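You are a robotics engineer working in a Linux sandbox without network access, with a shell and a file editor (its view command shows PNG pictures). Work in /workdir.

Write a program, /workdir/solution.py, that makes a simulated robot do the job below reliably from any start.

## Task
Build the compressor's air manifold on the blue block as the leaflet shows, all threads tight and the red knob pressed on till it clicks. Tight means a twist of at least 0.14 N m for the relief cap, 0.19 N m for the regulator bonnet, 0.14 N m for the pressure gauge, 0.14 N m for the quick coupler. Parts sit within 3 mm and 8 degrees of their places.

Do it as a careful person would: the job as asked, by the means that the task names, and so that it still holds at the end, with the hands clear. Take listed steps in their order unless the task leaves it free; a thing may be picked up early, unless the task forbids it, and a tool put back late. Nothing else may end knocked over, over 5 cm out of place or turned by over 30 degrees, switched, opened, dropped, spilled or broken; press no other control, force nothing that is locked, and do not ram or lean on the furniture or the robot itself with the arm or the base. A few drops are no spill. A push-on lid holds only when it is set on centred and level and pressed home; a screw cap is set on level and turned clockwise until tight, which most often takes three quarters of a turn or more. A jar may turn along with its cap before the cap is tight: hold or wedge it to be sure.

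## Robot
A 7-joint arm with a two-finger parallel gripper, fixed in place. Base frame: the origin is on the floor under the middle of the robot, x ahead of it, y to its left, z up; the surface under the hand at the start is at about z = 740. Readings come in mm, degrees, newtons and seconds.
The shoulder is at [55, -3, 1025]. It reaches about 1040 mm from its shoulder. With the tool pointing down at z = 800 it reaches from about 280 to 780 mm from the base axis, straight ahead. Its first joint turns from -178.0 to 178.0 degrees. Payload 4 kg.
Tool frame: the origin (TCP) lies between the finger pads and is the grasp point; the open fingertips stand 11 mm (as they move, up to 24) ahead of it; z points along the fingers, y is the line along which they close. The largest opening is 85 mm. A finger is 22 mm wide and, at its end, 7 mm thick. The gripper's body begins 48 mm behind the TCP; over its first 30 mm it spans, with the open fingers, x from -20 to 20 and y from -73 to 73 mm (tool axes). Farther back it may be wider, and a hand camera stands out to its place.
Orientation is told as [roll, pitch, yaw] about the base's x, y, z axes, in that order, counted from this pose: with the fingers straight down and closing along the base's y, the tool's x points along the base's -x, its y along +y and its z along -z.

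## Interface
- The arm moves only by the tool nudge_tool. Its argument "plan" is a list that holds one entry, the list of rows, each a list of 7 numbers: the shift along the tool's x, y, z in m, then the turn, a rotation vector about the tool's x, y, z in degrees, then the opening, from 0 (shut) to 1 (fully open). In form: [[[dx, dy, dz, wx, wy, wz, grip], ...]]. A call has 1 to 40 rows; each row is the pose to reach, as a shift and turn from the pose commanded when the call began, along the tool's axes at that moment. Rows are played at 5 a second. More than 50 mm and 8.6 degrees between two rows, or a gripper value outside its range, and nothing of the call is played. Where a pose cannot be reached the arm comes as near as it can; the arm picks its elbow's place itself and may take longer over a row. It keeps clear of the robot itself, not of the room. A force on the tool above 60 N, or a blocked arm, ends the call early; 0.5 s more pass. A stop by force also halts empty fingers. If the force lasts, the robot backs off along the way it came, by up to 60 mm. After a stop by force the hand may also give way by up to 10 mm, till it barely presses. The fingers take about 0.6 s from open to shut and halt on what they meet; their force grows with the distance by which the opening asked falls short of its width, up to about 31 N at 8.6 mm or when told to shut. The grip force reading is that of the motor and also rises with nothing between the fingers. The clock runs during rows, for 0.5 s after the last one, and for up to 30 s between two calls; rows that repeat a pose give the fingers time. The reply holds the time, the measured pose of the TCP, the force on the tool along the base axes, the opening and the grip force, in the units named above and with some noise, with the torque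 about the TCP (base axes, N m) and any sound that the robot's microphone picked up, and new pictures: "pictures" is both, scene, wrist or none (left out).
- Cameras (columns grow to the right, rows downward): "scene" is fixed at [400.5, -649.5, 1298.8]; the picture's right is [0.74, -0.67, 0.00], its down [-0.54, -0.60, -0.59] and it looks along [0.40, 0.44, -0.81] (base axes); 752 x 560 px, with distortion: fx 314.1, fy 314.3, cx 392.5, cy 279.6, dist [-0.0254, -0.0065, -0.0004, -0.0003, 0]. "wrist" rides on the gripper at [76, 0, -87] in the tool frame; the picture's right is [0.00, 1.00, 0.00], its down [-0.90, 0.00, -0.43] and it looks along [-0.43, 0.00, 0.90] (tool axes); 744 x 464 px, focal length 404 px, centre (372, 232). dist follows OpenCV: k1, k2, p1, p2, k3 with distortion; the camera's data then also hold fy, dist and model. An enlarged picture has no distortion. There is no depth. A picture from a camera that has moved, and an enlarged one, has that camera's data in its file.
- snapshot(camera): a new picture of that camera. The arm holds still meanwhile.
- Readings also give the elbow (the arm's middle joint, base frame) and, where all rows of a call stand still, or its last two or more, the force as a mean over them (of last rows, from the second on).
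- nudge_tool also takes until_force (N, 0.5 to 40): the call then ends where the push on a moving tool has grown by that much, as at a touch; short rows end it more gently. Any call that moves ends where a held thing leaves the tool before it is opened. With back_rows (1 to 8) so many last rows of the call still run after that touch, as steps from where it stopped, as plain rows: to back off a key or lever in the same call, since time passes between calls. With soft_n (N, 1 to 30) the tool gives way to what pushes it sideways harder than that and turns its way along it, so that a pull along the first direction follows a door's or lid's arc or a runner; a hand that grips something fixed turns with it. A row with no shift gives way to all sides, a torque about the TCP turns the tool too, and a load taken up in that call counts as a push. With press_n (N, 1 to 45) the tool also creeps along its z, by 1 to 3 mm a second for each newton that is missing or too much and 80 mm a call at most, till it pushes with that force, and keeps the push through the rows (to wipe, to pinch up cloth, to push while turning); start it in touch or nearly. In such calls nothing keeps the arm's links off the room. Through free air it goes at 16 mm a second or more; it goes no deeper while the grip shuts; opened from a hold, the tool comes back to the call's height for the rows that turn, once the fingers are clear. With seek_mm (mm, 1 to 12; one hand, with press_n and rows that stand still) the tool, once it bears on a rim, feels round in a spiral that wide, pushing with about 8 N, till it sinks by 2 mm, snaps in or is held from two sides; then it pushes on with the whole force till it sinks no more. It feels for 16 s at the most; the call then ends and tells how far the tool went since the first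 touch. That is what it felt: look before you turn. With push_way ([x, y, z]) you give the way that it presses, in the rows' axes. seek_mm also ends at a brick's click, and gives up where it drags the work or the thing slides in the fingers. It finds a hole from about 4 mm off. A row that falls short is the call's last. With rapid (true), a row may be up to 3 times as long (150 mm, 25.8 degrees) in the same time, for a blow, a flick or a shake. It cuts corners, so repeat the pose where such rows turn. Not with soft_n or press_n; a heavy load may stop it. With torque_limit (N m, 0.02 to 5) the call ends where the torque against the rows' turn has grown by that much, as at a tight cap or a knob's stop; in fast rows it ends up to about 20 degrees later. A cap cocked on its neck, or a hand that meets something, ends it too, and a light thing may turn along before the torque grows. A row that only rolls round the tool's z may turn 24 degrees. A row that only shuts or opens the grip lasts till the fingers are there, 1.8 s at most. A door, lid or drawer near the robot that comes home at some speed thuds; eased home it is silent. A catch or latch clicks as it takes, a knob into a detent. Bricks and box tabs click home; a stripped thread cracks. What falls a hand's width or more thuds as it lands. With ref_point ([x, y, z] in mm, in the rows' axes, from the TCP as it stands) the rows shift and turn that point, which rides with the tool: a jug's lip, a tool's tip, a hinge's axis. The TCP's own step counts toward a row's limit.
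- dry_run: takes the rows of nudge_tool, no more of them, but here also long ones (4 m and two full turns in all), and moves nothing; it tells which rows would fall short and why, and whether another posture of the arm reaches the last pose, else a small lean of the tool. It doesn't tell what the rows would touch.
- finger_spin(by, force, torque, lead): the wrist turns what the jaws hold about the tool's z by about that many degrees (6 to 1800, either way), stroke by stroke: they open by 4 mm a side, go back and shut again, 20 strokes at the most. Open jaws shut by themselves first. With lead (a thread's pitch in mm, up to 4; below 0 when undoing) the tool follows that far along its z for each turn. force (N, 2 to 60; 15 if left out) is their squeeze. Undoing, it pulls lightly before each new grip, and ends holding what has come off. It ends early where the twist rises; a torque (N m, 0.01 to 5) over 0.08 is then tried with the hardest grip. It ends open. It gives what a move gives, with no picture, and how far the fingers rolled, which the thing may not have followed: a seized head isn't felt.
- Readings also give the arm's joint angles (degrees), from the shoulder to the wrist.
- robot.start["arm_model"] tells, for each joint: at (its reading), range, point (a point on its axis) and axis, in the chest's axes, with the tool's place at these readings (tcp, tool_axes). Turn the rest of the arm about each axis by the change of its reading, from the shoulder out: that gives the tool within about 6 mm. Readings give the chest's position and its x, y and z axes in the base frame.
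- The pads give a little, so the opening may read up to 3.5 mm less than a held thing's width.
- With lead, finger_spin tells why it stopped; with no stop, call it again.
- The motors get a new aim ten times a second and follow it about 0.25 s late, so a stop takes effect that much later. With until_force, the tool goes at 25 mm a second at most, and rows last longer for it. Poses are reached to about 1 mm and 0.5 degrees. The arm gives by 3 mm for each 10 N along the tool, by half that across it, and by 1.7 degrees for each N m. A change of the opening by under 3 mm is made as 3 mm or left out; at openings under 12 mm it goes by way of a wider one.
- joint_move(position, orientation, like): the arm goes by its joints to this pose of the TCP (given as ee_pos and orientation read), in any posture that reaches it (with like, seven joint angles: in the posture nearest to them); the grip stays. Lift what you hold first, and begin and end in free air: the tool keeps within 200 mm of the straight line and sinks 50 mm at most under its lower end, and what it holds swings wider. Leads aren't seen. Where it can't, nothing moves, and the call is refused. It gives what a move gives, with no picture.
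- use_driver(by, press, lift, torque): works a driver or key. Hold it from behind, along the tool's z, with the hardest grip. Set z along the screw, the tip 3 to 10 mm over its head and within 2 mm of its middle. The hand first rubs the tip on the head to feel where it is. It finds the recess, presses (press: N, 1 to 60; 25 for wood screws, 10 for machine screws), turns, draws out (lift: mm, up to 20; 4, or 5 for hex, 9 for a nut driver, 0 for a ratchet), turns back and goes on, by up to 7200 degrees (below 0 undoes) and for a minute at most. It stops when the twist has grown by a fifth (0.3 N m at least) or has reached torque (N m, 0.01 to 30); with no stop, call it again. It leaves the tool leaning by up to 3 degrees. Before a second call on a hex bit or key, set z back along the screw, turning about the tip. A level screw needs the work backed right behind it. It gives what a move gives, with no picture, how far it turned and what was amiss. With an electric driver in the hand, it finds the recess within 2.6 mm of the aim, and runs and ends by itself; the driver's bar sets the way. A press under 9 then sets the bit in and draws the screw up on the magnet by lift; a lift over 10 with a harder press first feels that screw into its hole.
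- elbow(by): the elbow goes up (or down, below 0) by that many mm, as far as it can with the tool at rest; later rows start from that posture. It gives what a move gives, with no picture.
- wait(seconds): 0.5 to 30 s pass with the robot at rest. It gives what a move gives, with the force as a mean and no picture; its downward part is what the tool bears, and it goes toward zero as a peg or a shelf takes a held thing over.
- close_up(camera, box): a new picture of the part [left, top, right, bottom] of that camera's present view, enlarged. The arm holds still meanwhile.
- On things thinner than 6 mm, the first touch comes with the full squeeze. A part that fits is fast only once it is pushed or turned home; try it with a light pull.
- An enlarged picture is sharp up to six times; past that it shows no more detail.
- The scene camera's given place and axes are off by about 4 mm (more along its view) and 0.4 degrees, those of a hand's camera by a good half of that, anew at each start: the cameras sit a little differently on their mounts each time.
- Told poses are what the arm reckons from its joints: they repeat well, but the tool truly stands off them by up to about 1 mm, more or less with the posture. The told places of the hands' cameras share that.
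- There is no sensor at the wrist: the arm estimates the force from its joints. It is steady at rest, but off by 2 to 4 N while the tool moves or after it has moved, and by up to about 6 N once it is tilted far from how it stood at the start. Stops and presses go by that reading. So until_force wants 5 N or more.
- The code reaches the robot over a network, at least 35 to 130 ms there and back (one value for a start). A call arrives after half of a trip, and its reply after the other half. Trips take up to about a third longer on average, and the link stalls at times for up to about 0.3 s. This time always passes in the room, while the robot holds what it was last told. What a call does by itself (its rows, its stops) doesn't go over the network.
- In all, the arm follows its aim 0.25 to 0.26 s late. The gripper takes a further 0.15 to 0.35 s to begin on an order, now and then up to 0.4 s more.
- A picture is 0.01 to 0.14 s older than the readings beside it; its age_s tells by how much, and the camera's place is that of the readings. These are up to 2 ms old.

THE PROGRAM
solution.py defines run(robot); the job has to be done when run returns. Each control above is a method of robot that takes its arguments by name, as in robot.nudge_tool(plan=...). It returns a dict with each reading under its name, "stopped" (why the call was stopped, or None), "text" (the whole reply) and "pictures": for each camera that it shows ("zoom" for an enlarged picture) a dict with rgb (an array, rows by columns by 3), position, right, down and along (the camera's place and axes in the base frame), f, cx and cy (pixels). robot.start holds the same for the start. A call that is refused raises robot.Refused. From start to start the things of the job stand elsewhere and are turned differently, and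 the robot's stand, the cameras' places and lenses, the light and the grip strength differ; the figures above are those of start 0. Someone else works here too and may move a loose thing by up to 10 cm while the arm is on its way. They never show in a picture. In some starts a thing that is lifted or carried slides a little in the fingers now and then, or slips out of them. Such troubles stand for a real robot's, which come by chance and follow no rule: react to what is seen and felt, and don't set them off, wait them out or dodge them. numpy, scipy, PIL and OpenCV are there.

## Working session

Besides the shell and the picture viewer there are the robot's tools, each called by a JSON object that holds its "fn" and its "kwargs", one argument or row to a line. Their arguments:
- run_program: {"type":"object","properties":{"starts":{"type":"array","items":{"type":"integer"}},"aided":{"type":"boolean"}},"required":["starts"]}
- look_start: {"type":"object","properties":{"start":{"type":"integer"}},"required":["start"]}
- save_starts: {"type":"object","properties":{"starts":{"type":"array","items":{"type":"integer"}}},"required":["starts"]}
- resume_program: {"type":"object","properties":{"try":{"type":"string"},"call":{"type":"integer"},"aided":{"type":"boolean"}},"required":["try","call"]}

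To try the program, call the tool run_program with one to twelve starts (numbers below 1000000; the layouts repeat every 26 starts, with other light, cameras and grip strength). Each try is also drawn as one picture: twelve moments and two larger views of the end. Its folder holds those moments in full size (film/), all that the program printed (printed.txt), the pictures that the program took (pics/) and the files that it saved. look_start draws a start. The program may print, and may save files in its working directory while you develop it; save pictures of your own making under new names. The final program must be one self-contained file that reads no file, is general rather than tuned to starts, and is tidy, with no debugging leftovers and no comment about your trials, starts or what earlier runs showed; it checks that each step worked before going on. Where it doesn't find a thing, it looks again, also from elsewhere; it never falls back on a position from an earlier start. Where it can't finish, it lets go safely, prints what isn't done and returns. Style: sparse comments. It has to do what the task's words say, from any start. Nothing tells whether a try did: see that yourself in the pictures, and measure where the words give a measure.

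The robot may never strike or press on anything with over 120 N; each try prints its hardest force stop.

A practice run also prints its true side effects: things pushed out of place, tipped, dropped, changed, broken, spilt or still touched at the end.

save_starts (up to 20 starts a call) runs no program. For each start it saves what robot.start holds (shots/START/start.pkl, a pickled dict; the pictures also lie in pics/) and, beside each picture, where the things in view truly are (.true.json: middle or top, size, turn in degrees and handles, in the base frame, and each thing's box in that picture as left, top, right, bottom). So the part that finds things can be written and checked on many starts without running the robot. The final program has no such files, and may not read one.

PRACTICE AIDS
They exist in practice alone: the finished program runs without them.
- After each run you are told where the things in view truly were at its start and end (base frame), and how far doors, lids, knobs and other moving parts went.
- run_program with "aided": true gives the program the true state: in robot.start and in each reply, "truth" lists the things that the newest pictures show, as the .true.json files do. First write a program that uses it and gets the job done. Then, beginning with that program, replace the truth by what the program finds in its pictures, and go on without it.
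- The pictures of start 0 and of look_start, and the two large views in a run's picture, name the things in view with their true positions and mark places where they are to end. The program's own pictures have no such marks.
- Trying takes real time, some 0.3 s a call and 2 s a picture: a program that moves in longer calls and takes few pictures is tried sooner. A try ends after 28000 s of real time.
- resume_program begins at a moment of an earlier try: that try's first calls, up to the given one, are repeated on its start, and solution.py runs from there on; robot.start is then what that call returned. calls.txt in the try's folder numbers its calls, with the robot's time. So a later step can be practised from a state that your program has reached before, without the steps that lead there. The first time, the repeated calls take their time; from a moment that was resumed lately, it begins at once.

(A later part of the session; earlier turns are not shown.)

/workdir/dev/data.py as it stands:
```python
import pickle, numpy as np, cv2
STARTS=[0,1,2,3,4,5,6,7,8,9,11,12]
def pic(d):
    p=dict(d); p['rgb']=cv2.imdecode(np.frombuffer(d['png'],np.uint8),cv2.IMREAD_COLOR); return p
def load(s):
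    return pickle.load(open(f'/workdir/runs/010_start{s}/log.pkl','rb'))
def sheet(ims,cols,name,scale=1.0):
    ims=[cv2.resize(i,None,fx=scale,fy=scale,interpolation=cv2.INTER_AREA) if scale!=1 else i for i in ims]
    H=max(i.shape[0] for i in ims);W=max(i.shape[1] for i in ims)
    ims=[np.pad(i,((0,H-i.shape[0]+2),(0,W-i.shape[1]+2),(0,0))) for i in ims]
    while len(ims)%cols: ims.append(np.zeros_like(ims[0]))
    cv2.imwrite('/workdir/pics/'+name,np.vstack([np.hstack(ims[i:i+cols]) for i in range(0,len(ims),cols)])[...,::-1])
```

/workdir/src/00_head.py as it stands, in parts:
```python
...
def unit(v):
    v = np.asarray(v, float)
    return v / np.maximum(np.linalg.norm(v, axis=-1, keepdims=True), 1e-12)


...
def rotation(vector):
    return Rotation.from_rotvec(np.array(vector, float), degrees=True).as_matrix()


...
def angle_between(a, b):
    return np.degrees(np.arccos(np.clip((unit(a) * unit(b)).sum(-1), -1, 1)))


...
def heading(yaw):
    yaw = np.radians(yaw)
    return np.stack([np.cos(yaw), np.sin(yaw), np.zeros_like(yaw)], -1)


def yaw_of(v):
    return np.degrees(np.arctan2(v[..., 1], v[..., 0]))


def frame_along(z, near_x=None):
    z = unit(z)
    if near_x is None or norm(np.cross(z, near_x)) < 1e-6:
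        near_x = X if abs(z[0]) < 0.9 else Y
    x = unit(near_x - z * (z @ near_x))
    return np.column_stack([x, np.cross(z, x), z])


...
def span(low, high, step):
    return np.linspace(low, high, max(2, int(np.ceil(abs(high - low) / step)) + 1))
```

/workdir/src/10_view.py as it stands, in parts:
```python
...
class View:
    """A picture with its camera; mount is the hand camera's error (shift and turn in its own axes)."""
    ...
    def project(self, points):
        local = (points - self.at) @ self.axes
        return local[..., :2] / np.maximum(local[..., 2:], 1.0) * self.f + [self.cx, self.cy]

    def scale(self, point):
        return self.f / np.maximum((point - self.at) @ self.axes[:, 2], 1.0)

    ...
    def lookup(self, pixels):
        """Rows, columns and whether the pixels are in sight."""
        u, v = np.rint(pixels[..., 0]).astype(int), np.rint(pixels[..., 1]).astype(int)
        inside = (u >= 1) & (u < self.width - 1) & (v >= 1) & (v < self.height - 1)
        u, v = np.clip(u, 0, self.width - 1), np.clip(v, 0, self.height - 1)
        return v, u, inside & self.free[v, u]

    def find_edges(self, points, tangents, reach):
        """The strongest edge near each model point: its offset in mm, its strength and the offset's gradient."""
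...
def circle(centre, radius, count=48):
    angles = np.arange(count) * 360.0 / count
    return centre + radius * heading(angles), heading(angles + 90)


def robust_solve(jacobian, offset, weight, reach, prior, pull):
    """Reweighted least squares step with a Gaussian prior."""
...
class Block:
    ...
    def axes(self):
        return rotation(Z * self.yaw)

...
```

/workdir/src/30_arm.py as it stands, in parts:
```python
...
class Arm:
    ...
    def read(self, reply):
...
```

View /workdir/pics/a.png

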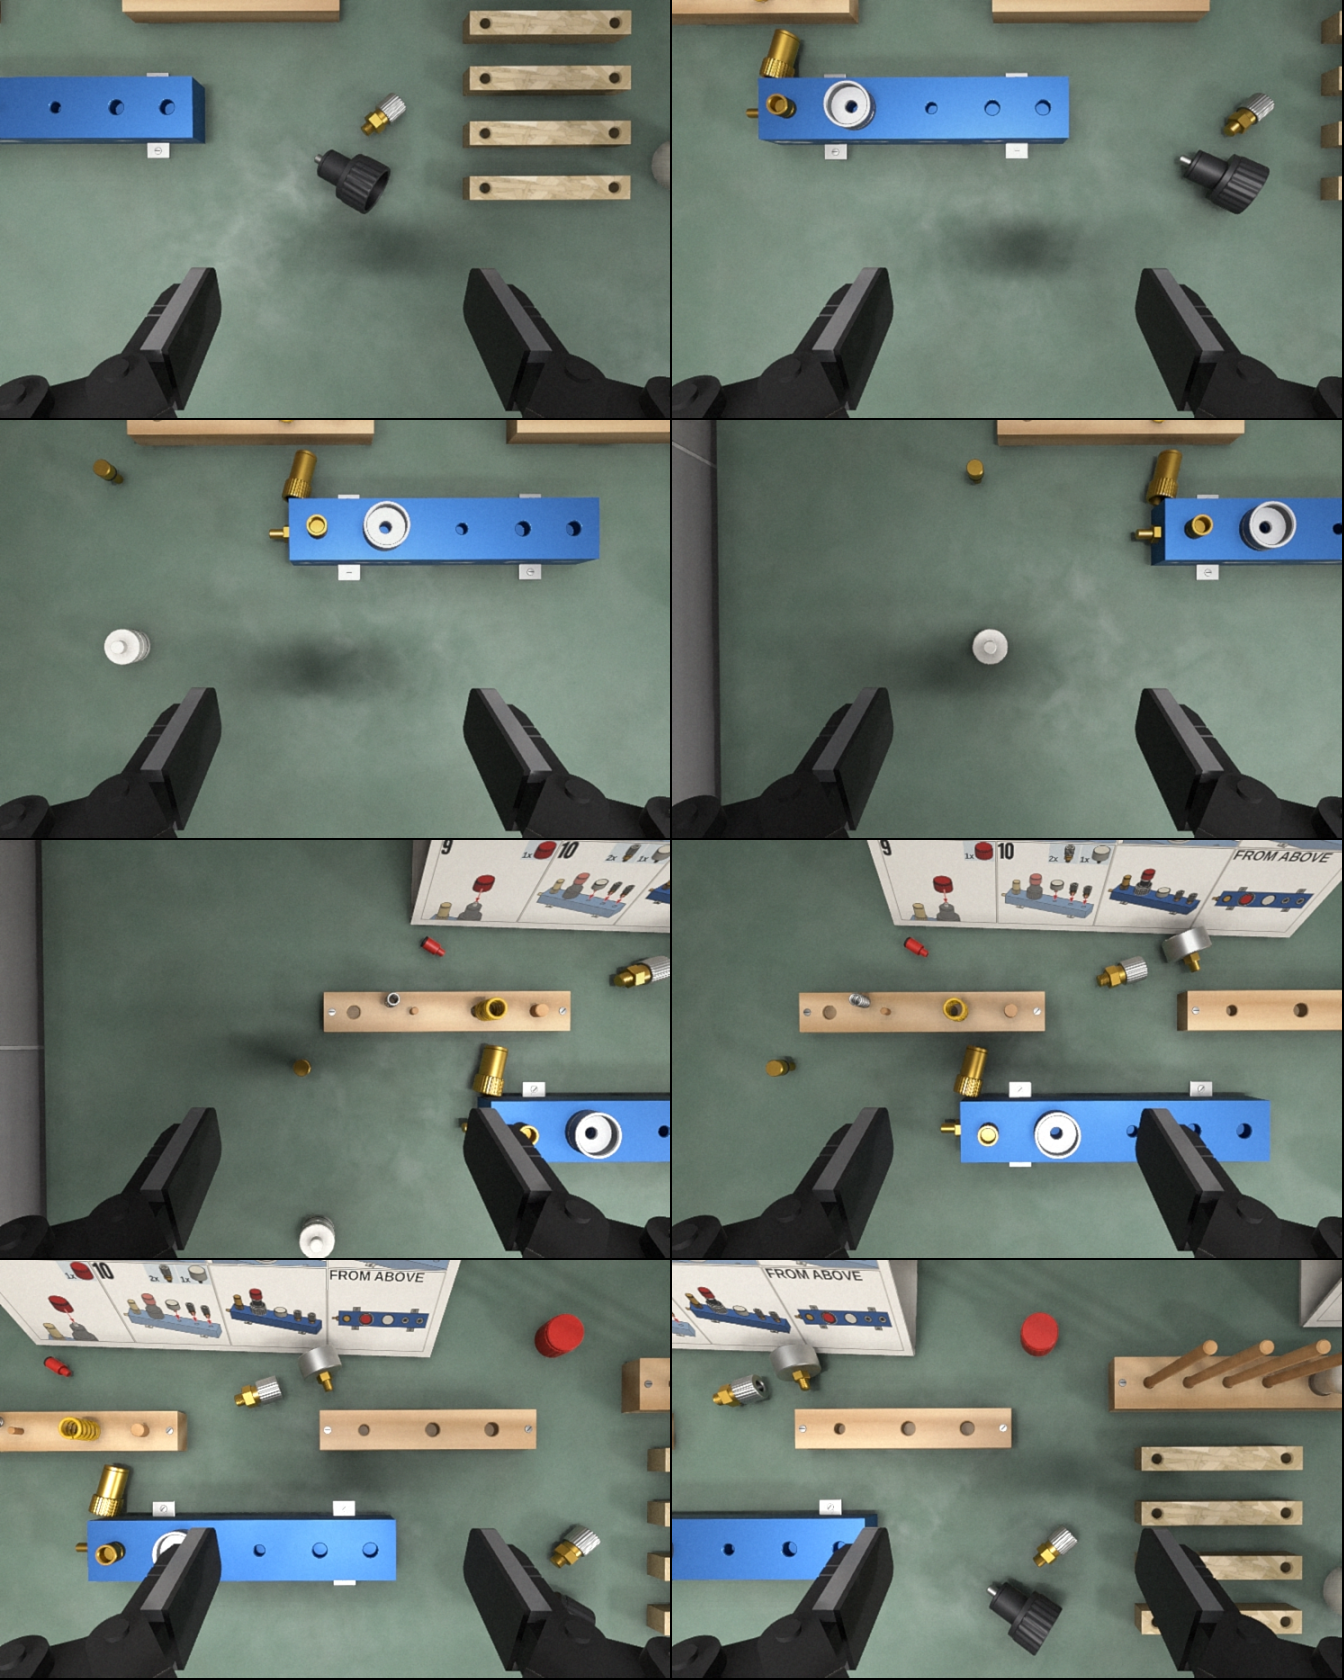

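View /workdir/pics/b.png

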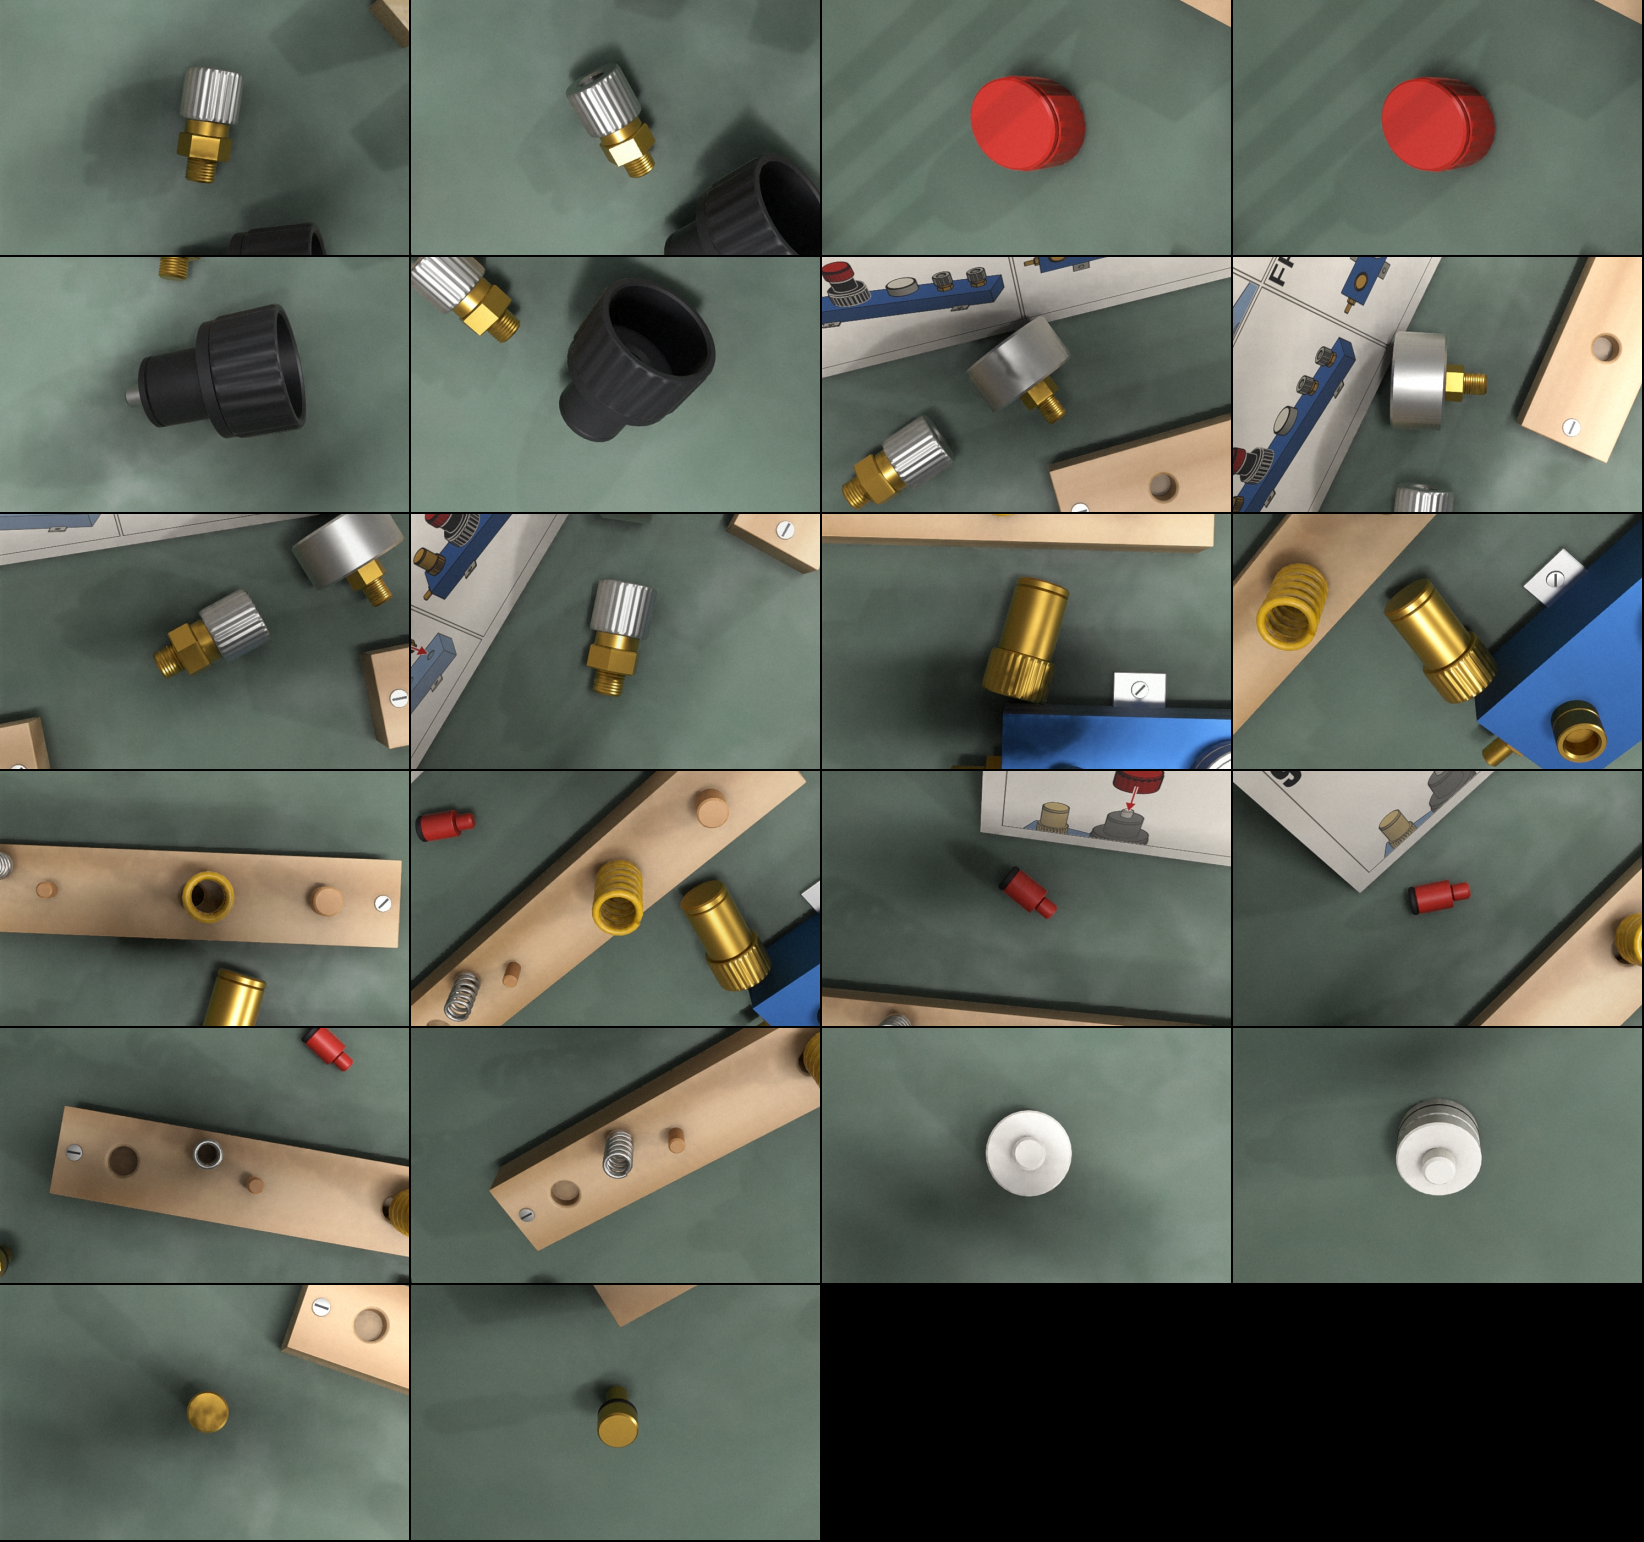

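```bash
cd /workdir && python3 -c "
import sys; sys.path.insert(0,'dev')
from data import *
L=pickle.load(open('runs/006_start0/log.pkl','rb'))
for k,v in L.items(): print(k,len(v),[ (np.round(x[1]['position']),np.round(x[1]['along'],2),x[1]['f']) for x in v])
ims=[]
for k in L:
    if any(n in k for n in ('pin','piston','knob','gauge','spring','small','large')):
        ims+= [x[1]['rgb'] for x in L[k]]
sheet(ims,4,'a.png',0.55)
"
```

```text
coupler 2 [(array([ 536., -472., 1014.]), array([ 0.  ,  0.01, -1.  ]), 2017.1), (array([ 668., -482.,  967.]), array([-0.54,  0.07, -0.84]), 1932.4)]
gauge 2 [(array([ 595., -337., 1023.]), array([ 0.  ,  0.01, -1.  ]), 1893.4), (array([ 594., -496.,  942.]), array([ 0.  ,  0.65, -0.76]), 1757.6)]
ports 4 [(array([ 598., -222., 1042.]), array([ 0.01,  0.01, -1.  ]), 867.8), (array([ 602., -219., 1041.]), array([-0.01, -0.  , -1.  ]), 863.8), (array([ 638., -115., 1015.]), array([-0.15, -0.4 , -0.9 ]), 861.2), (array([ 507., -380.,  963.]), array([ 0.35,  0.62, -0.7 ]), 863.7)]
cup 5 [(array([ 600.,  -40., 1047.]), array([ 0.  ,  0.01, -1.  ]), 1012.0), (array([ 601.,  -39., 1046.]), array([-0.01,  0.  , -1.  ]), 1007.8), (array([ 638.,   65., 1021.]), array([-0.15, -0.41, -0.9 ]), 1007.8), (array([ 598., -240.,  951.]), array([ 0.  ,  0.77, -0.64]), 1007.8), (array([ 455., -213.,  915.]), array([ 0.56,  0.67, -0.5 ]), 1007.8)]
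poppet 2 [(array([521., -46., 987.]), array([ 0.  ,  0.01, -1.  ]), 2403.1), (array([675., -44., 929.]), array([-0.65, -0.  , -0.76]), 2403.1)]
cap 2 [(array([ 591.,   86., 1015.]), array([-0.  ,  0.01, -1.  ]), 1789.0), (array([732., -55., 920.]), array([-0.55,  0.55, -0.64]), 1778.4)]
piston 2 [(array([766., -17., 982.]), array([-0.26,  0.52, -0.81]), 2205.2), (array([746., -88., 928.]), array([ 0.14,  0.81, -0.57]), 2403.1)]
pin 1 [(array([768., -99., 944.]), array([ 0.28,  0.77, -0.57]), 2403.1)]
sspring 1 [(array([ 719., -111.,  925.]), array([ 0.  ,  0.83, -0.56]), 2403.1)]
lspring 1 [(array([ 608., -197.,  941.]), array([ 0.42,  0.71, -0.57]), 2329.9)]
bonnet 1 [(array([ 737., -135., 1064.]), array([-0.01, -0.  , -1.  ]), 1452.0)]
knob 2 [(array([ 655., -145., 1033.]), array([-0.01, -0.  , -1.  ]), 2314.1), (array([ 653., -373.,  912.]), array([-0.  ,  0.82, -0.57]), 2285.9)]
```

View /workdir/pics/a.png

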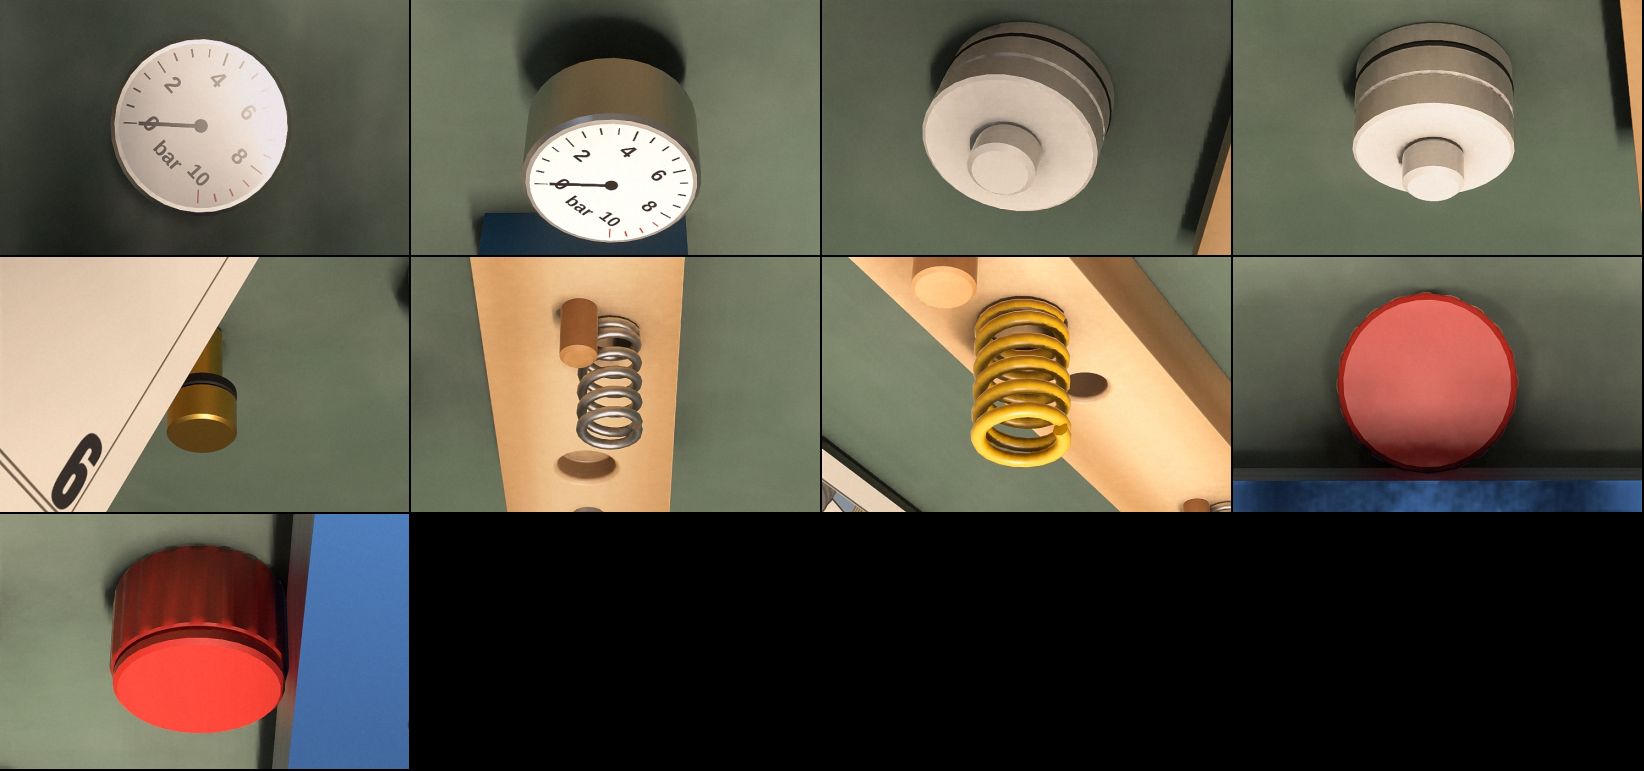

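```bash
cd /workdir && python3 -c "
import sys; sys.path.insert(0,'dev')
from data import *
ims=[]
for s in STARTS:
    L=load(s)
    P=[pic(d)['rgb'] for d in L['survey']]
    med=np.array([np.median(p[:300].reshape(-1,3),0) for p in P]); m=np.median(med,0)
    print(s,m,np.log(m[[0,2]]/m[1]).round(3),np.log(med[:,[0,2]]/med[:,1:2]).std(0).round(3),med[:,1],P[0].shape,L['survey'][0]['f'])
    ims.append(P[6][:330])
sheet(ims,3,'a.png',0.75)
"
```

```text
0 [117.  125.  102.5] [-0.066 -0.198] [0.014 0.025] [138. 138. 127. 119. 105. 123. 111. 128.] (464, 744, 3) 404.0
1 [119.5 130.5 120. ] [-0.088 -0.084] [0.013 0.023] [161. 151. 136. 134. 121. 116. 117. 127.] (464, 744, 3) 404.0
2 [121.5 141.  130. ] [-0.149 -0.081] [0.011 0.014] [162. 156. 171. 165. 122. 126. 113. 121.] (464, 744, 3) 404.0
3 [129. 148. 128.] [-0.137 -0.145] [0.011 0.016] [165. 172. 164. 145. 122. 141. 151. 139.] (464, 744, 3) 404.0
4 [105.  120.  108.5] [-0.134 -0.101] [0.022 0.007] [122. 128. 124. 109. 102. 115. 127. 118.] (464, 744, 3) 404.0
5 [106.  126.5 115. ] [-0.177 -0.095] [0.014 0.015] [124. 129. 150. 146. 126. 127. 115. 108.] (464, 744, 3) 404.0
6 [131.  142.  122.5] [-0.081 -0.148] [0.016 0.018] [157. 165. 146. 146. 124. 136. 127. 138.] (464, 744, 3) 404.0
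7 [132.5 144.  124. ] [-0.083 -0.15 ] [0.009 0.024] [172. 172. 158. 152. 122. 124. 136. 135.] (464, 744, 3) 404.0
8 [124.  131.5 106.5] [-0.059 -0.211] [0.016 0.021] [144. 151. 147. 135. 121. 121. 128. 127.] (464, 744, 3) 404.0
9 [134.  147.5 129.5] [-0.096 -0.13 ] [0.015 0.015] [159. 158. 158. 147. 134. 148. 143. 146.] (464, 744, 3) 404.0
11 [129.5 148.5 129.5] [-0.137 -0.137] [0.013 0.014] [157. 165. 164. 148. 122. 140. 141. 149.] (464, 744, 3) 404.0
12 [134.  145.5 132.5] [-0.082 -0.094] [0.012 0.012] [143. 171. 147. 151. 124. 145. 146. 126.] (464, 744, 3) 404.0
```

View /workdir/pics/a.png

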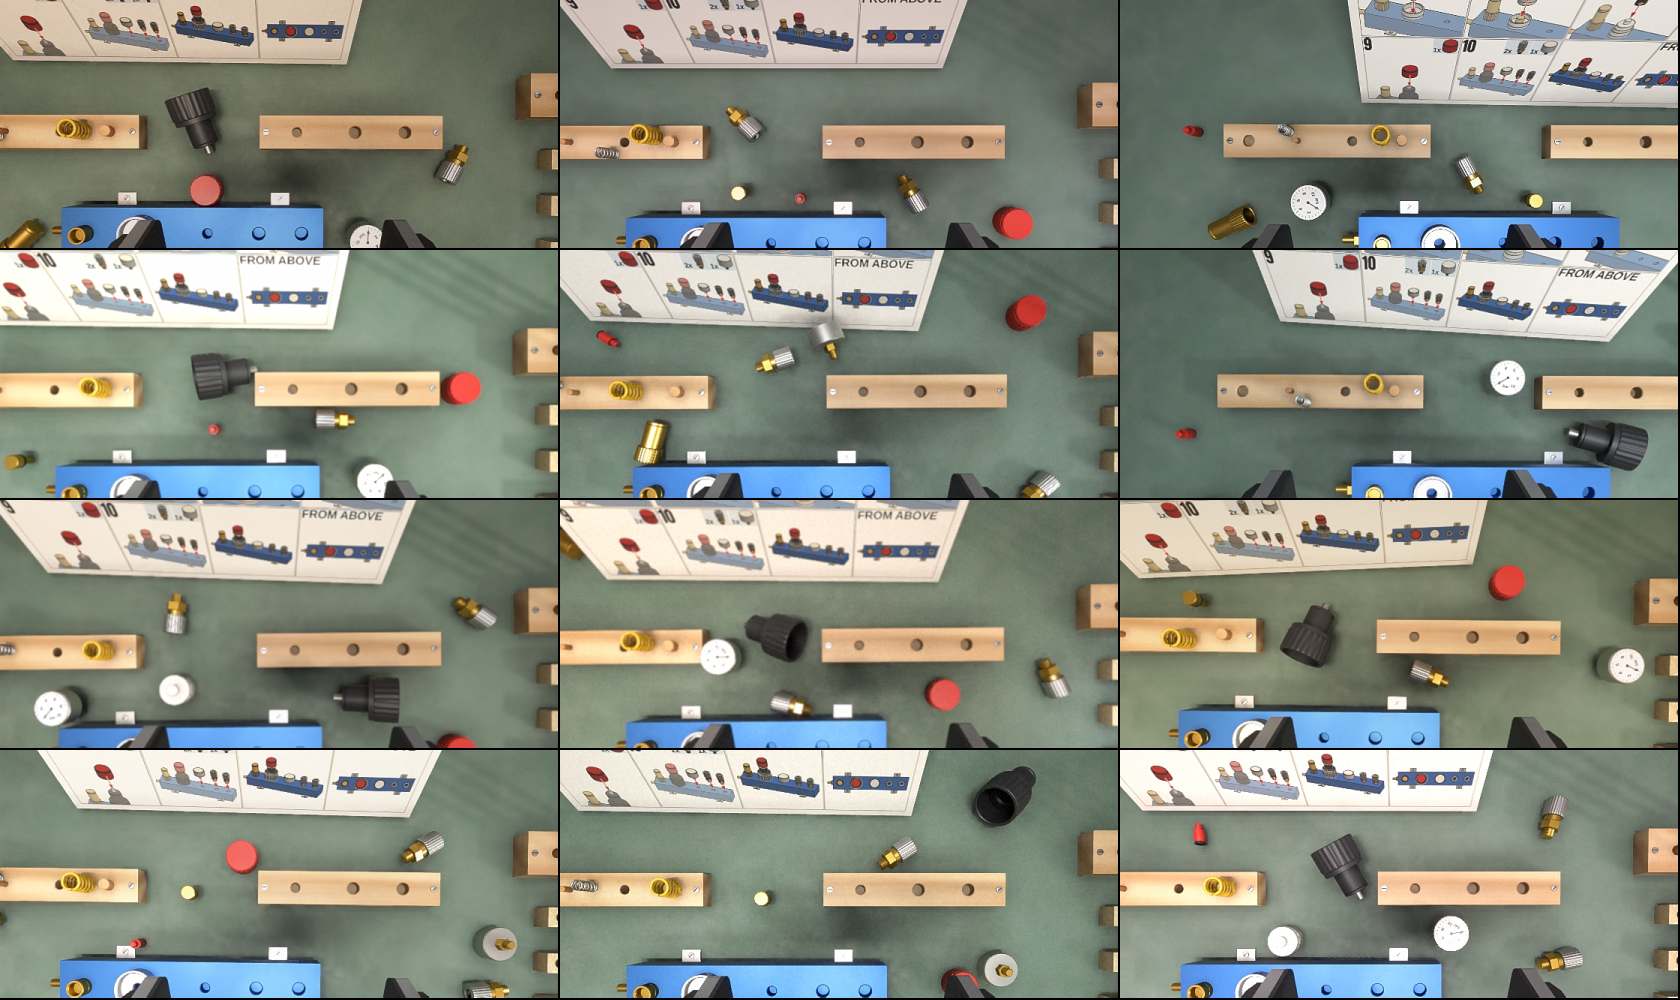

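```bash
cd /workdir && cat > src/15_parts.py <<'EOF'

# ---------------------------------------------------------------- the parts

TABLE, BRASS, RED, BLACK, WHITE, STEEL, WOOD, BLUE = range(8)


class Kind:
    """A turned shape, as it is fitted, from the foot up: each step's top, radius and colour."""

    def __init__(self, name, steps, lying_tilt=90.0):
        self.name, self.lying_tilt = name, lying_tilt
        self.tops, self.radii, self.colours = (np.array(column) for column in zip(*steps))
        self.bottoms = np.append(0.0, self.tops[:-1])
        self.length = self.tops[-1]

    def rest_height(self, axis):
        """Height of the middle over the surface that the part rests on."""
        ends = np.stack([self.bottoms, self.tops]) - self.length / 2
        return (self.radii * np.sqrt(max(0.0, 1 - axis[2] ** 2)) - ends * axis[2]).max()


POPPET = Kind('relief poppet', [(3, 6.15, BLACK), (18, 6.15, RED), (26, 3.7, RED)])
SMALL_SPRING = Kind('small spring', [(24, 6.3, STEEL)])
CAP = Kind('relief cap', [(18, 14.1, BRASS), (50, 11.75, BRASS)], lying_tilt=94.2)
PIN = Kind('valve pin', [(17, 4.5, BRASS), (20, 8.3, BLACK), (31, 8.3, BRASS)])
PISTON = Kind('regulator piston', [(24, 18, WHITE), (32, 6.5, WHITE)])
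LARGE_SPRING = Kind('large spring', [(32, 10.3, BRASS)])
BONNET = Kind('regulator bonnet', [(29, 26, BLACK), (35, 25, BLACK), (63, 15.7, BLACK), (75, 5, STEEL)], lying_tilt=108.2)
KNOB = Kind('regulator knob', [(25, 18.8, RED)])
GAUGE = Kind('pressure gauge', [(10, 4.9, BRASS), (18, 7.5, BRASS), (40, 21, STEEL)])
COUPLER = Kind('quick coupler', [(10, 6.25, BRASS), (20, 10.9, BRASS), (26, 9.25, BRASS), (48, 12.5, STEEL)])
KINDS = (POPPET, SMALL_SPRING, CAP, PIN, PISTON, LARGE_SPRING, BONNET, KNOB, GAUGE, COUPLER)


class Part:
    def __init__(self, kind, middle, axis):
        self.kind, self.middle, self.axis = kind, np.array(middle, float), unit(axis)

    @classmethod
    def standing(cls, kind, foot):
        return cls(kind, foot + Z * kind.length / 2, Z)

    @classmethod
    def resting(cls, kind, spot, axis):
        return cls(kind, spot + Z * kind.rest_height(axis), axis)

    def at(self, height):
        return self.middle + self.axis * (height - self.kind.length / 2)

    @property
    def foot(self):
        return self.at(0.0)

    @property
    def tilt(self):
        return angle_between(self.axis, Z)

    def distance(self, points):
        shift = points - self.foot
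        height = shift @ self.axis
        radius = np.sqrt(np.maximum((shift * shift).sum(-1) - height ** 2, 0))
        kind = self.kind
        out = radius[..., None] - kind.radii
        past = np.maximum(kind.bottoms - height[..., None], height[..., None] - kind.tops)
        return (np.hypot(np.maximum(out, 0), np.maximum(past, 0)) + np.minimum(np.maximum(out, past), 0)).min(-1)

    def pierce(self, eye, points, shrink=0.0):
        """Where the rays from the eye through the points (at 1) enter each step; infinite where they miss it."""
        frame, kind = frame_along(self.axis), self.kind
        start, rays = (eye - self.foot) @ frame, (points - eye) @ frame
        a = (rays[:, :2] ** 2).sum(1, keepdims=True) + 1e-9
        b = rays[:, :2] @ start[:2, None]
        root = b * b - a * (start[:2] @ start[:2] - (kind.radii - shrink) ** 2)
        wide = np.sqrt(np.maximum(root, 0))
        rise = np.where(abs(rays[:, 2:]) < 1e-9, 1e-9, rays[:, 2:])
        low, high = (kind.bottoms + shrink - start[2]) / rise, (kind.tops - shrink - start[2]) / rise
        enter = np.maximum((-b - wide) / a, np.minimum(low, high))
        leave = np.minimum((-b + wide) / a, np.maximum(low, high))
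        return np.where((root > 0) & (enter < leave), enter, np.inf)

    def edges(self, eye, bevel=0.3):
        """Points and tangents on the outline and the rims that can be seen from the eye."""
        frame, kind = frame_along(self.axis, eye - self.middle), self.kind
        away = ((eye - self.foot) @ frame)[0]
        pieces = []
        for bottom, top, radius in zip(kind.bottoms, kind.tops, kind.radii):
            pieces += [circle(Z * z, radius - bevel, int(5 * radius)) for z in (bottom + bevel, top - bevel)]
            if away > 2 * radius:
                heights = span(bottom + 1, top - 1, 1.0)[:, None] * Z
                for side in (-1, 1):
                    rim = radius * heading(side * np.degrees(np.arccos(radius / away)))
                    pieces.append((rim + heights, np.tile(Z, (len(heights), 1))))
        points, tangents = (np.vstack(p) @ frame.T for p in zip(*pieces))
        points = points + self.foot
        seen = self.pierce(eye, points, bevel + 0.03).min(1) > 1
        return points[seen], tangents[seen]


def fit_part(part, views, reaches, slack, frame=np.eye(3), hidden=None):
    """Fits a part to the edges; slack is how far it may shift along and turn about the frame's axes."""
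    prior = np.diag(1 / np.array(slack, float) ** 2)
    moved = np.zeros(6)
    for reach in reaches:
        rows = []
        for view in views:
            points, tangents = part.edges(view.at)
            seen = view.lookup(view.project(points))[2]
            if hidden is not None:
                seen &= ~hidden(view.at, points)
            if seen.sum() > 5:
                offset, strength, gradient = view.find_edges(points[seen], tangents[seen], reach)
                turn = np.radians(np.cross(points[seen] - part.middle, gradient))
                weight = strength / (strength + 4) * min(1.0, view.scale(part.middle) / 3)
                rows.append(np.column_stack([gradient @ frame, turn @ frame, offset, weight]))
        if not rows:
            return part, 0.0
        rows = np.vstack(rows)
        step = robust_solve(rows[:, :6], rows[:, 6], rows[:, 7], reach, prior, -moved)
        moved += step
        part = Part(part.kind, part.middle + frame @ step[:3], rotation(frame @ step[3:]) @ part.axis)
    agree = (abs(rows[:, 6] - rows[:, :6] @ step) < 0.45) & (rows[:, 7] > 0.3 * rows[:, 7].max())
    return part, agree.mean()

EOF
cat > dev/lib.py <<'EOF'
import glob,sys
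sys.path.insert(0,'/workdir/dev')
for _f in sorted(glob.glob('/workdir/src/[0-9]*.py')): exec(compile(open(_f).read(),_f,'exec'))
from data import *
BY={k.name:k for k in KINDS}
def mkview(d,mount): return View(pic(d),mount,d.get('gap'))
def overlay(v,parts,crop=None,col=(0,255,255),size=None,extra=None):
    im=v.rgb.copy()
    for p in parts:
        for u in v.project(p.edges(v.at)[0]): cv2.circle(im,tuple(int(round(x*8)) for x in u),8,col,-1,cv2.LINE_AA,3)
    if extra is not None:
        for u in v.project(extra): cv2.circle(im,tuple(int(round(x*8)) for x in u),8,(255,0,255),-1,cv2.LINE_AA,3)
    if crop:
        c=v.project(parts[0].middle); h=crop*v.scale(parts[0].middle); size=size or 300
        k=size/2/h
        im=cv2.warpAffine(im,np.array([[k,0,size/2-k*c[0]],[0,k,size/2-k*c[1]]]),(size,size),flags=cv2.INTER_AREA)
    return im
EOF
cat > dev/t_fit0.py <<'EOF'
from lib import *
out={}
for s in STARTS:
    L=load(s); out[s]=[]
    dz=L['block'][0][2]-776
    for i in range(0,len(L['parts']),2):
        t=L['parts'][i]['truth']; V=[mkview(d,L['mount']) for d in L['parts'][i:i+2]]
        k=BY[t['name']]; c=np.array(t['centre'],float)+Z*dz
        if 45<t['tilt']<135:
            C=[Part.resting(k,c*[1,1,0]+Z*(740+dz),rotation(Z*y)@rotation(Y*k.lying_tilt)@Z) for y in range(0,360,15)]
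            R=[fit_part(p,V,(4,3,2,1.5,1,.7),(3,3,.5,.5,.5,10)) for p in C]
            p,q=max(R,key=lambda r:r[1])
        else: p,q=fit_part(Part(k,c,Z*np.cos(np.radians(t['tilt']))),V,(2,1.5,1,.7),(3,3,.7,.1,.1,.1))
        out[s].append((t['name'],p.middle,p.axis))
        print(s,t['name'][-8:],(p.middle-c).round(1),round(p.tilt,1),round(yaw_of(p.axis)),t['yaw'],round(q,2))
pickle.dump(out,open('/workdir/dev/poses.pkl','wb'))
EOF
cd dev && time python3 t_fit0.py | sort -k2,3 -s | awk '{printf "%s | ", $0; if (NR%2==0) print ""}'
```

```text
1  coupler [ 1.2 -0.2 -0.3] 89.9 166 -104.0 0.81 | 2  coupler [ 0.6 -0.7  0.8] 89.9 28 -151.0 0.81 | 
4  coupler [ 0.2 -0.  -0.5] 90.0 -72 18.0 0.87 | 8  coupler [ 0.4 -1.   0.6] 90.0 -91 88.0 0.77 | 
3  coupler [-0.   0.4  0.4] 89.9 -15 165.0 0.86 | 4  coupler [-0.1  0.2  0.4] 89.9 -49 131.0 0.83 | 
8  coupler [-0.1 -0.8  0.2] 90.0 69 -111.0 0.7 | 12  coupler [-0.1  0.2  0.6] 89.9 -78 102.0 0.82 | 
2  coupler [-0.3 -0.6  0.5] 89.9 151 -29.0 0.79 | 3  coupler [-0.3  0.5  0.5] 89.9 88 -91.0 0.77 | 
7  coupler [-0.4  0.   0.5] 90.0 -155 25.0 0.85 | 0  coupler [-0.6  1.2  0.5] 89.9 -67 113.0 0.81 | 
7  coupler [-0.6 -0.4  0.5] 89.9 76 -105.0 0.83 | 5  coupler [-0.8  0.3  0.5] 90.0 -99 81.0 0.67 | 
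0  coupler [-0.9  1.1  0.5] 90.0 152 -28.0 0.81 | 5  coupler [-0.9 -0.   0.6] 90.0 -74 106.0 0.79 | 
11  coupler [-0.9 -0.3  0.3] 89.9 -57 123.0 0.79 | 6  coupler [-1.   0.3  0.5] 90.1 -125 55.0 0.82 | 
12  coupler [-1.   0.2  0.5] 89.9 -16 165.0 0.88 | 9  coupler [-1.1  1.3  0.6] 89.9 97 -83.0 0.72 | 
6  coupler [-1.4  0.4  0.2] 89.9 174 -6.0 0.74 | 11  coupler [-1.4  0.  -1.3] 90.1 -92 -95.0 0.71 | 
9  coupler [-1.5  0.9 -0.5] 89.9 -59 31.0 0.84 | 1  coupler [0.9 0.3 0.6] 90.0 -178 1.0 0.89 | 
0 alve pin [-0.5 -0.  -0. ] 0.0 170 -132.0 0.73 | 1 alve pin [1.2 0.2 0.2] 0.0 18 103.0 0.79 | 
2 alve pin [-0.4 -0.4 -0. ] 0.0 121 -160.0 0.68 | 3 alve pin [0.5 0.7 0.2] 0.0 161 -178.0 0.77 | 
4 alve pin [-0.1  0.2  0.2] 0.0 102 -64.0 0.81 | 5 alve pin [-1.1  0.8  0.2] 0.0 135 108.0 0.73 | 
6 alve pin [-1.9  0.1 -0. ] 0.0 144 17.0 0.75 | 7 alve pin [-1.4  0.2  0.2] 0.0 163 180.0 0.86 | 
8 alve pin [-0.3 -0.8  0. ] 0.0 138 -154.0 0.86 | 9 alve pin [-1.3  0.7  0.2] 0.0 167 -153.0 0.81 | 
11 alve pin [-1.5  0.2 -0. ] 0.0 155 -39.0 0.86 | 12 alve pin [-1.  -0.3  0.2] 0.0 177 -101.0 0.81 | 
0 e spring [-1.2  0.4  0.1] 0.0 1 176.0 0.81 | 1 e spring [ 0.6 -0.   0.3] 0.0 -65 136.0 0.84 | 
2 e spring [-0.1 -0.7 -0.1] 0.0 137 178.0 0.85 | 3 e spring [-0.2  0.5 -0. ] 0.0 -62 180.0 0.84 | 
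4 e spring [ 0.7 -0.2 -0. ] 0.0 -56 -160.0 0.89 | 5 e spring [-0.7  0.7  0.2] 0.0 -125 -177.0 0.86 | 
6 e spring [-1.6 -0.2  0.3] 0.0 -103 179.0 0.85 | 7 e spring [-0.9 -0.  -0. ] 0.0 -113 -169.0 0.85 | 
8 e spring [ 0.7 -1.3  0.2] 0.0 -9 -179.0 0.79 | 9 e spring [-0.5  0.4  0.3] 0.0 -1 -169.0 0.82 | 
11 e spring [-0.9 -0.4  0.3] 0.0 -134 180.0 0.84 | 12 e spring [-0.5 -0.5  0.2] 0.0 13 180.0 0.82 | 
0 f poppet [-1.5  0.3  0.5] 90.0 178 -92.0 0.88 | 1 f poppet [1.1 0.3 0. ] 0.0 -159 25.0 0.88 | 
2 f poppet [ 0.1 -0.4  0. ] 0.0 -80 46.0 0.68 | 3 f poppet [-0.1  0.   0.2] 0.0 -98 -143.0 0.9 | 
4 f poppet [ 0.6 -0.4  0.2] 90.0 -123 147.0 0.88 | 5 f poppet [-1.3 -0.3  0. ] 0.0 -107 82.0 0.78 | 
6 f poppet [-1.4 -0.4  0. ] 0.0 -162 75.0 0.69 | 7 f poppet [-0.9 -0.9  0.2] 0.0 -81 -132.0 0.87 | 
8 f poppet [ 0.1 -1.6  0.2] 0.0 -97 -85.0 0.88 | 9 f poppet [-1.1 -0.   0.1] 0.0 -11 167.0 0.89 | 
11 f poppet [-0.7 -0.   0. ] 0.0 114 138.0 0.79 | 12 f poppet [-1.  -0.2  0.2] 90.0 6 95.0 0.85 | 
0 l spring [-0.6 -0.  -0. ] 0.0 52 -160.0 0.84 | 1 l spring [ 1.2  0.4 -0.1] 0.0 -40 136.0 0.79 | 
2 l spring [-1.  -0.1 -0. ] 0.0 57 -176.0 0.79 | 3 l spring [-0.4  0.7  0.1] 0.0 -64 -157.0 0.85 | 
4 l spring [-0.1  0.1 -0.1] 0.0 60 -170.0 0.8 | 5 l spring [-0.7  0.7 -0. ] 0.0 -92 176.0 0.73 | 
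6 l spring [-1.  -0.1  0. ] 0.0 -146 168.0 0.78 | 7 l spring [-0.7  0.2  0. ] 0.0 -54 -180.0 0.66 | 
8 l spring [-1.1 -1.  -0. ] 0.0 82 153.0 0.82 | 9 l spring [-0.7 -0.4 -0. ] 0.0 -110 -176.0 0.82 | 
11 l spring [-0.7  0.5 -0. ] 0.0 146 157.0 0.81 | 12 l spring [-0.8 -0.2  0.1] 0.0 -47 -170.0 0.86 | 
0 lief cap [-1.5  0.3  0.8] 94.3 -45 -44.0 0.8 | 1 lief cap [ 0.4 -0.6  0.5] 94.3 -179 -179.0 0.92 | 
2 lief cap [ 0.2 -0.4  0.4] 94.1 115 115.0 0.96 | 3 lief cap [ 0.1 -0.   0.6] 94.2 79 79.0 0.98 | 
4 lief cap [0.7 0.  0.5] 94.1 -14 -14.0 0.88 | 5 lief cap [-0.4 -0.1  0.8] 94.2 -88 -88.0 0.9 | 
6 lief cap [-2.   0.   0.6] 94.2 -156 -156.0 0.95 | 7 lief cap [-1.5 -0.1  0.5] 94.3 -122 -123.0 0.97 | 
8 lief cap [ 0.2 -0.9  0.7] 94.1 4 5.0 0.88 | 9 lief cap [-0.9 -0.3  0.5] 94.3 -56 -56.0 0.98 | 
11 lief cap [-1.   0.7  0.6] 94.2 -174 -174.0 0.98 | 12 lief cap [-1.1  0.1  0.5] 94.3 169 169.0 0.96 | 
0 r bonnet [-0.4  1.2  0. ] 107.7 -162 -162.0 0.58 | 1 r bonnet [ 0.9 -0.1 -0.2] 107.4 144 144.0 0.56 | 
2 r bonnet [1.4 0.8 0.1] 108.2 -143 -142.0 0.58 | 3 r bonnet [-0.9  1.8 -0. ] 107.5 -79 -79.0 0.61 | 
4 r bonnet [ 0.4 -0.6  0.2] 107.7 59 59.0 0.68 | 5 r bonnet [-0.9  0.1 -0.1] 107.8 70 73.0 0.52 | 
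6 r bonnet [-2.2  0.4 -0. ] 107.5 88 88.0 0.65 | 7 r bonnet [-0.4 -0.  -0. ] 108.1 -149 70.0 0.67 | 
8 r bonnet [-1.1 -0.8  0.1] 107.4 -20 -20.0 0.61 | 9 r bonnet [-0.1  1.2  0.3] 107.4 -170 -171.0 0.6 | 
11 r bonnet [ 0.2  0.2 -0.1] 108.2 45 -47.0 0.64 | 12 r bonnet [-0.5  0.9 -0.3] 107.2 -152 -152.0 0.74 | 
0 r piston [-0.9  0.4  0.1] 0.0 50 -33.0 0.79 | 1 r piston [ 0.8 -0.4 -0.1] 0.0 -146 -6.0 0.76 | 
2 r piston [-0.  -0.4 -0.3] 0.0 2 -15.0 0.63 | 3 r piston [-0.2  0.4 -0. ] 0.0 -49 72.0 0.65 | 
4 r piston [ 1.4  0.  -0.2] 0.0 -48 92.0 0.81 | 5 r piston [-0.8  0.8 -0. ] 0.0 -59 27.0 0.72 | 
6 r piston [-1.3  0.4 -0.6] 0.0 -143 -140.0 0.76 | 7 r piston [-0.7 -1.  -0.4] 0.0 -60 -16.0 0.73 | 
8 r piston [ 0.2 -1.2 -0. ] 0.0 -39 51.0 0.8 | 9 r piston [-1.3 -0.1 -0.1] 0.0 -63 108.0 0.73 | 
11 r piston [-0.9 -0.2 -0.7] 0.0 146 92.0 0.6 | 12 r piston [-0.6 -0.1  0.1] 0.0 -34 -116.0 0.89 | 
0 re gauge [-1.   0.8 -0.4] 0.0 -170 133.0 0.72 | 1 re gauge [ 1.4  0.1 -0.5] 0.0 -56 30.0 0.81 | 
2 re gauge [-0.  -1.3 -0.6] 0.0 -73 14.0 0.79 | 3 re gauge [ 0.1  0.2 -0.2] 0.0 -89 87.0 0.9 | 
4 re gauge [ 0.6 -0.2 -0. ] 90.1 20 -69.0 0.77 | 5 re gauge [-0.7  0.1  0.1] 0.0 -72 -104.0 0.72 | 
6 re gauge [-1.6 -0.2 -0.4] 0.0 -105 -84.0 0.8 | 7 re gauge [-0.7 -0.  -0.7] 0.0 24 45.0 0.83 | 
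8 re gauge [-0.2 -1.3 -0.1] 0.0 -102 21.0 0.69 | 9 re gauge [-0.7  0.  -0.2] 180.0 57 126.0 0.84 | 
11 re gauge [-0.9  0.2 -0.4] 180.0 -46 -12.0 0.71 | 12 re gauge [-0.5 -0.3 -0.7] 0.0 11 54.0 0.75 | 
0 tor knob [-0.4  0.6  0. ] 0.0 105 52.0 0.81 | 1 tor knob [1.3 0.4 0.2] 0.0 -1 13.0 0.59 | 
2 tor knob [-0.2 -0.6  0.3] 0.0 98 -148.0 0.86 | 3 tor knob [-0.5  1.1 -0. ] 0.0 -56 121.0 0.75 | 
4 tor knob [-0.2  0.1 -0. ] 0.0 -30 -83.0 0.84 | 5 tor knob [-0.4  0.7  0.1] 0.0 144 -79.0 0.81 | 
6 tor knob [-1.3  0.7 -0.1] 0.0 69 102.0 0.81 | 7 tor knob [-0.7 -0.4  0.2] 0.0 -129 -55.0 0.61 | 
8 tor knob [-0.7 -1.3  0.2] 0.0 -110 -87.0 0.55 | 9 tor knob [-0.4  0.8  0.1] 0.0 151 -63.0 0.78 | 
11 tor knob [-0.6 -0.6 -0.3] 0.0 128 -9.0 0.78 | 12 tor knob [-0.2 -0.2  0.1] 0.0 100 -75.0 0.81 | 
real	0m55.491s
user	0m55.351s
sys	0m0.288s
```

```bash
cd /workdir/dev && cat > t_ov.py <<'EOF'
from lib import *
P=pickle.load(open('poses.pkl','rb'))
ims=[]
for s,name,j in [(4,'bonnet',0),(4,'bonnet',1),(12,'bonnet',0),(4,'gauge',0),(4,'gauge',1),(9,'gauge',1),(4,'pin',1),(9,'pin',1),(4,'piston',1),(12,'piston',1),(4,'knob',1),(9,'knob',1)]:
    L=load(s)
    for i,(n,m,a) in enumerate(P[s]):
        if name in n:
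            v=mkview(L['parts'][2*i+j],L['mount']); p=Part(BY[n],m,a)
            ims.append(overlay(v,[p],crop=max(p.kind.length*.6,p.kind.radii.max()*1.4),size=420))
sheet(ims,4,'a.png')
EOF
python3 t_ov.py
```

```text
(no output)
```

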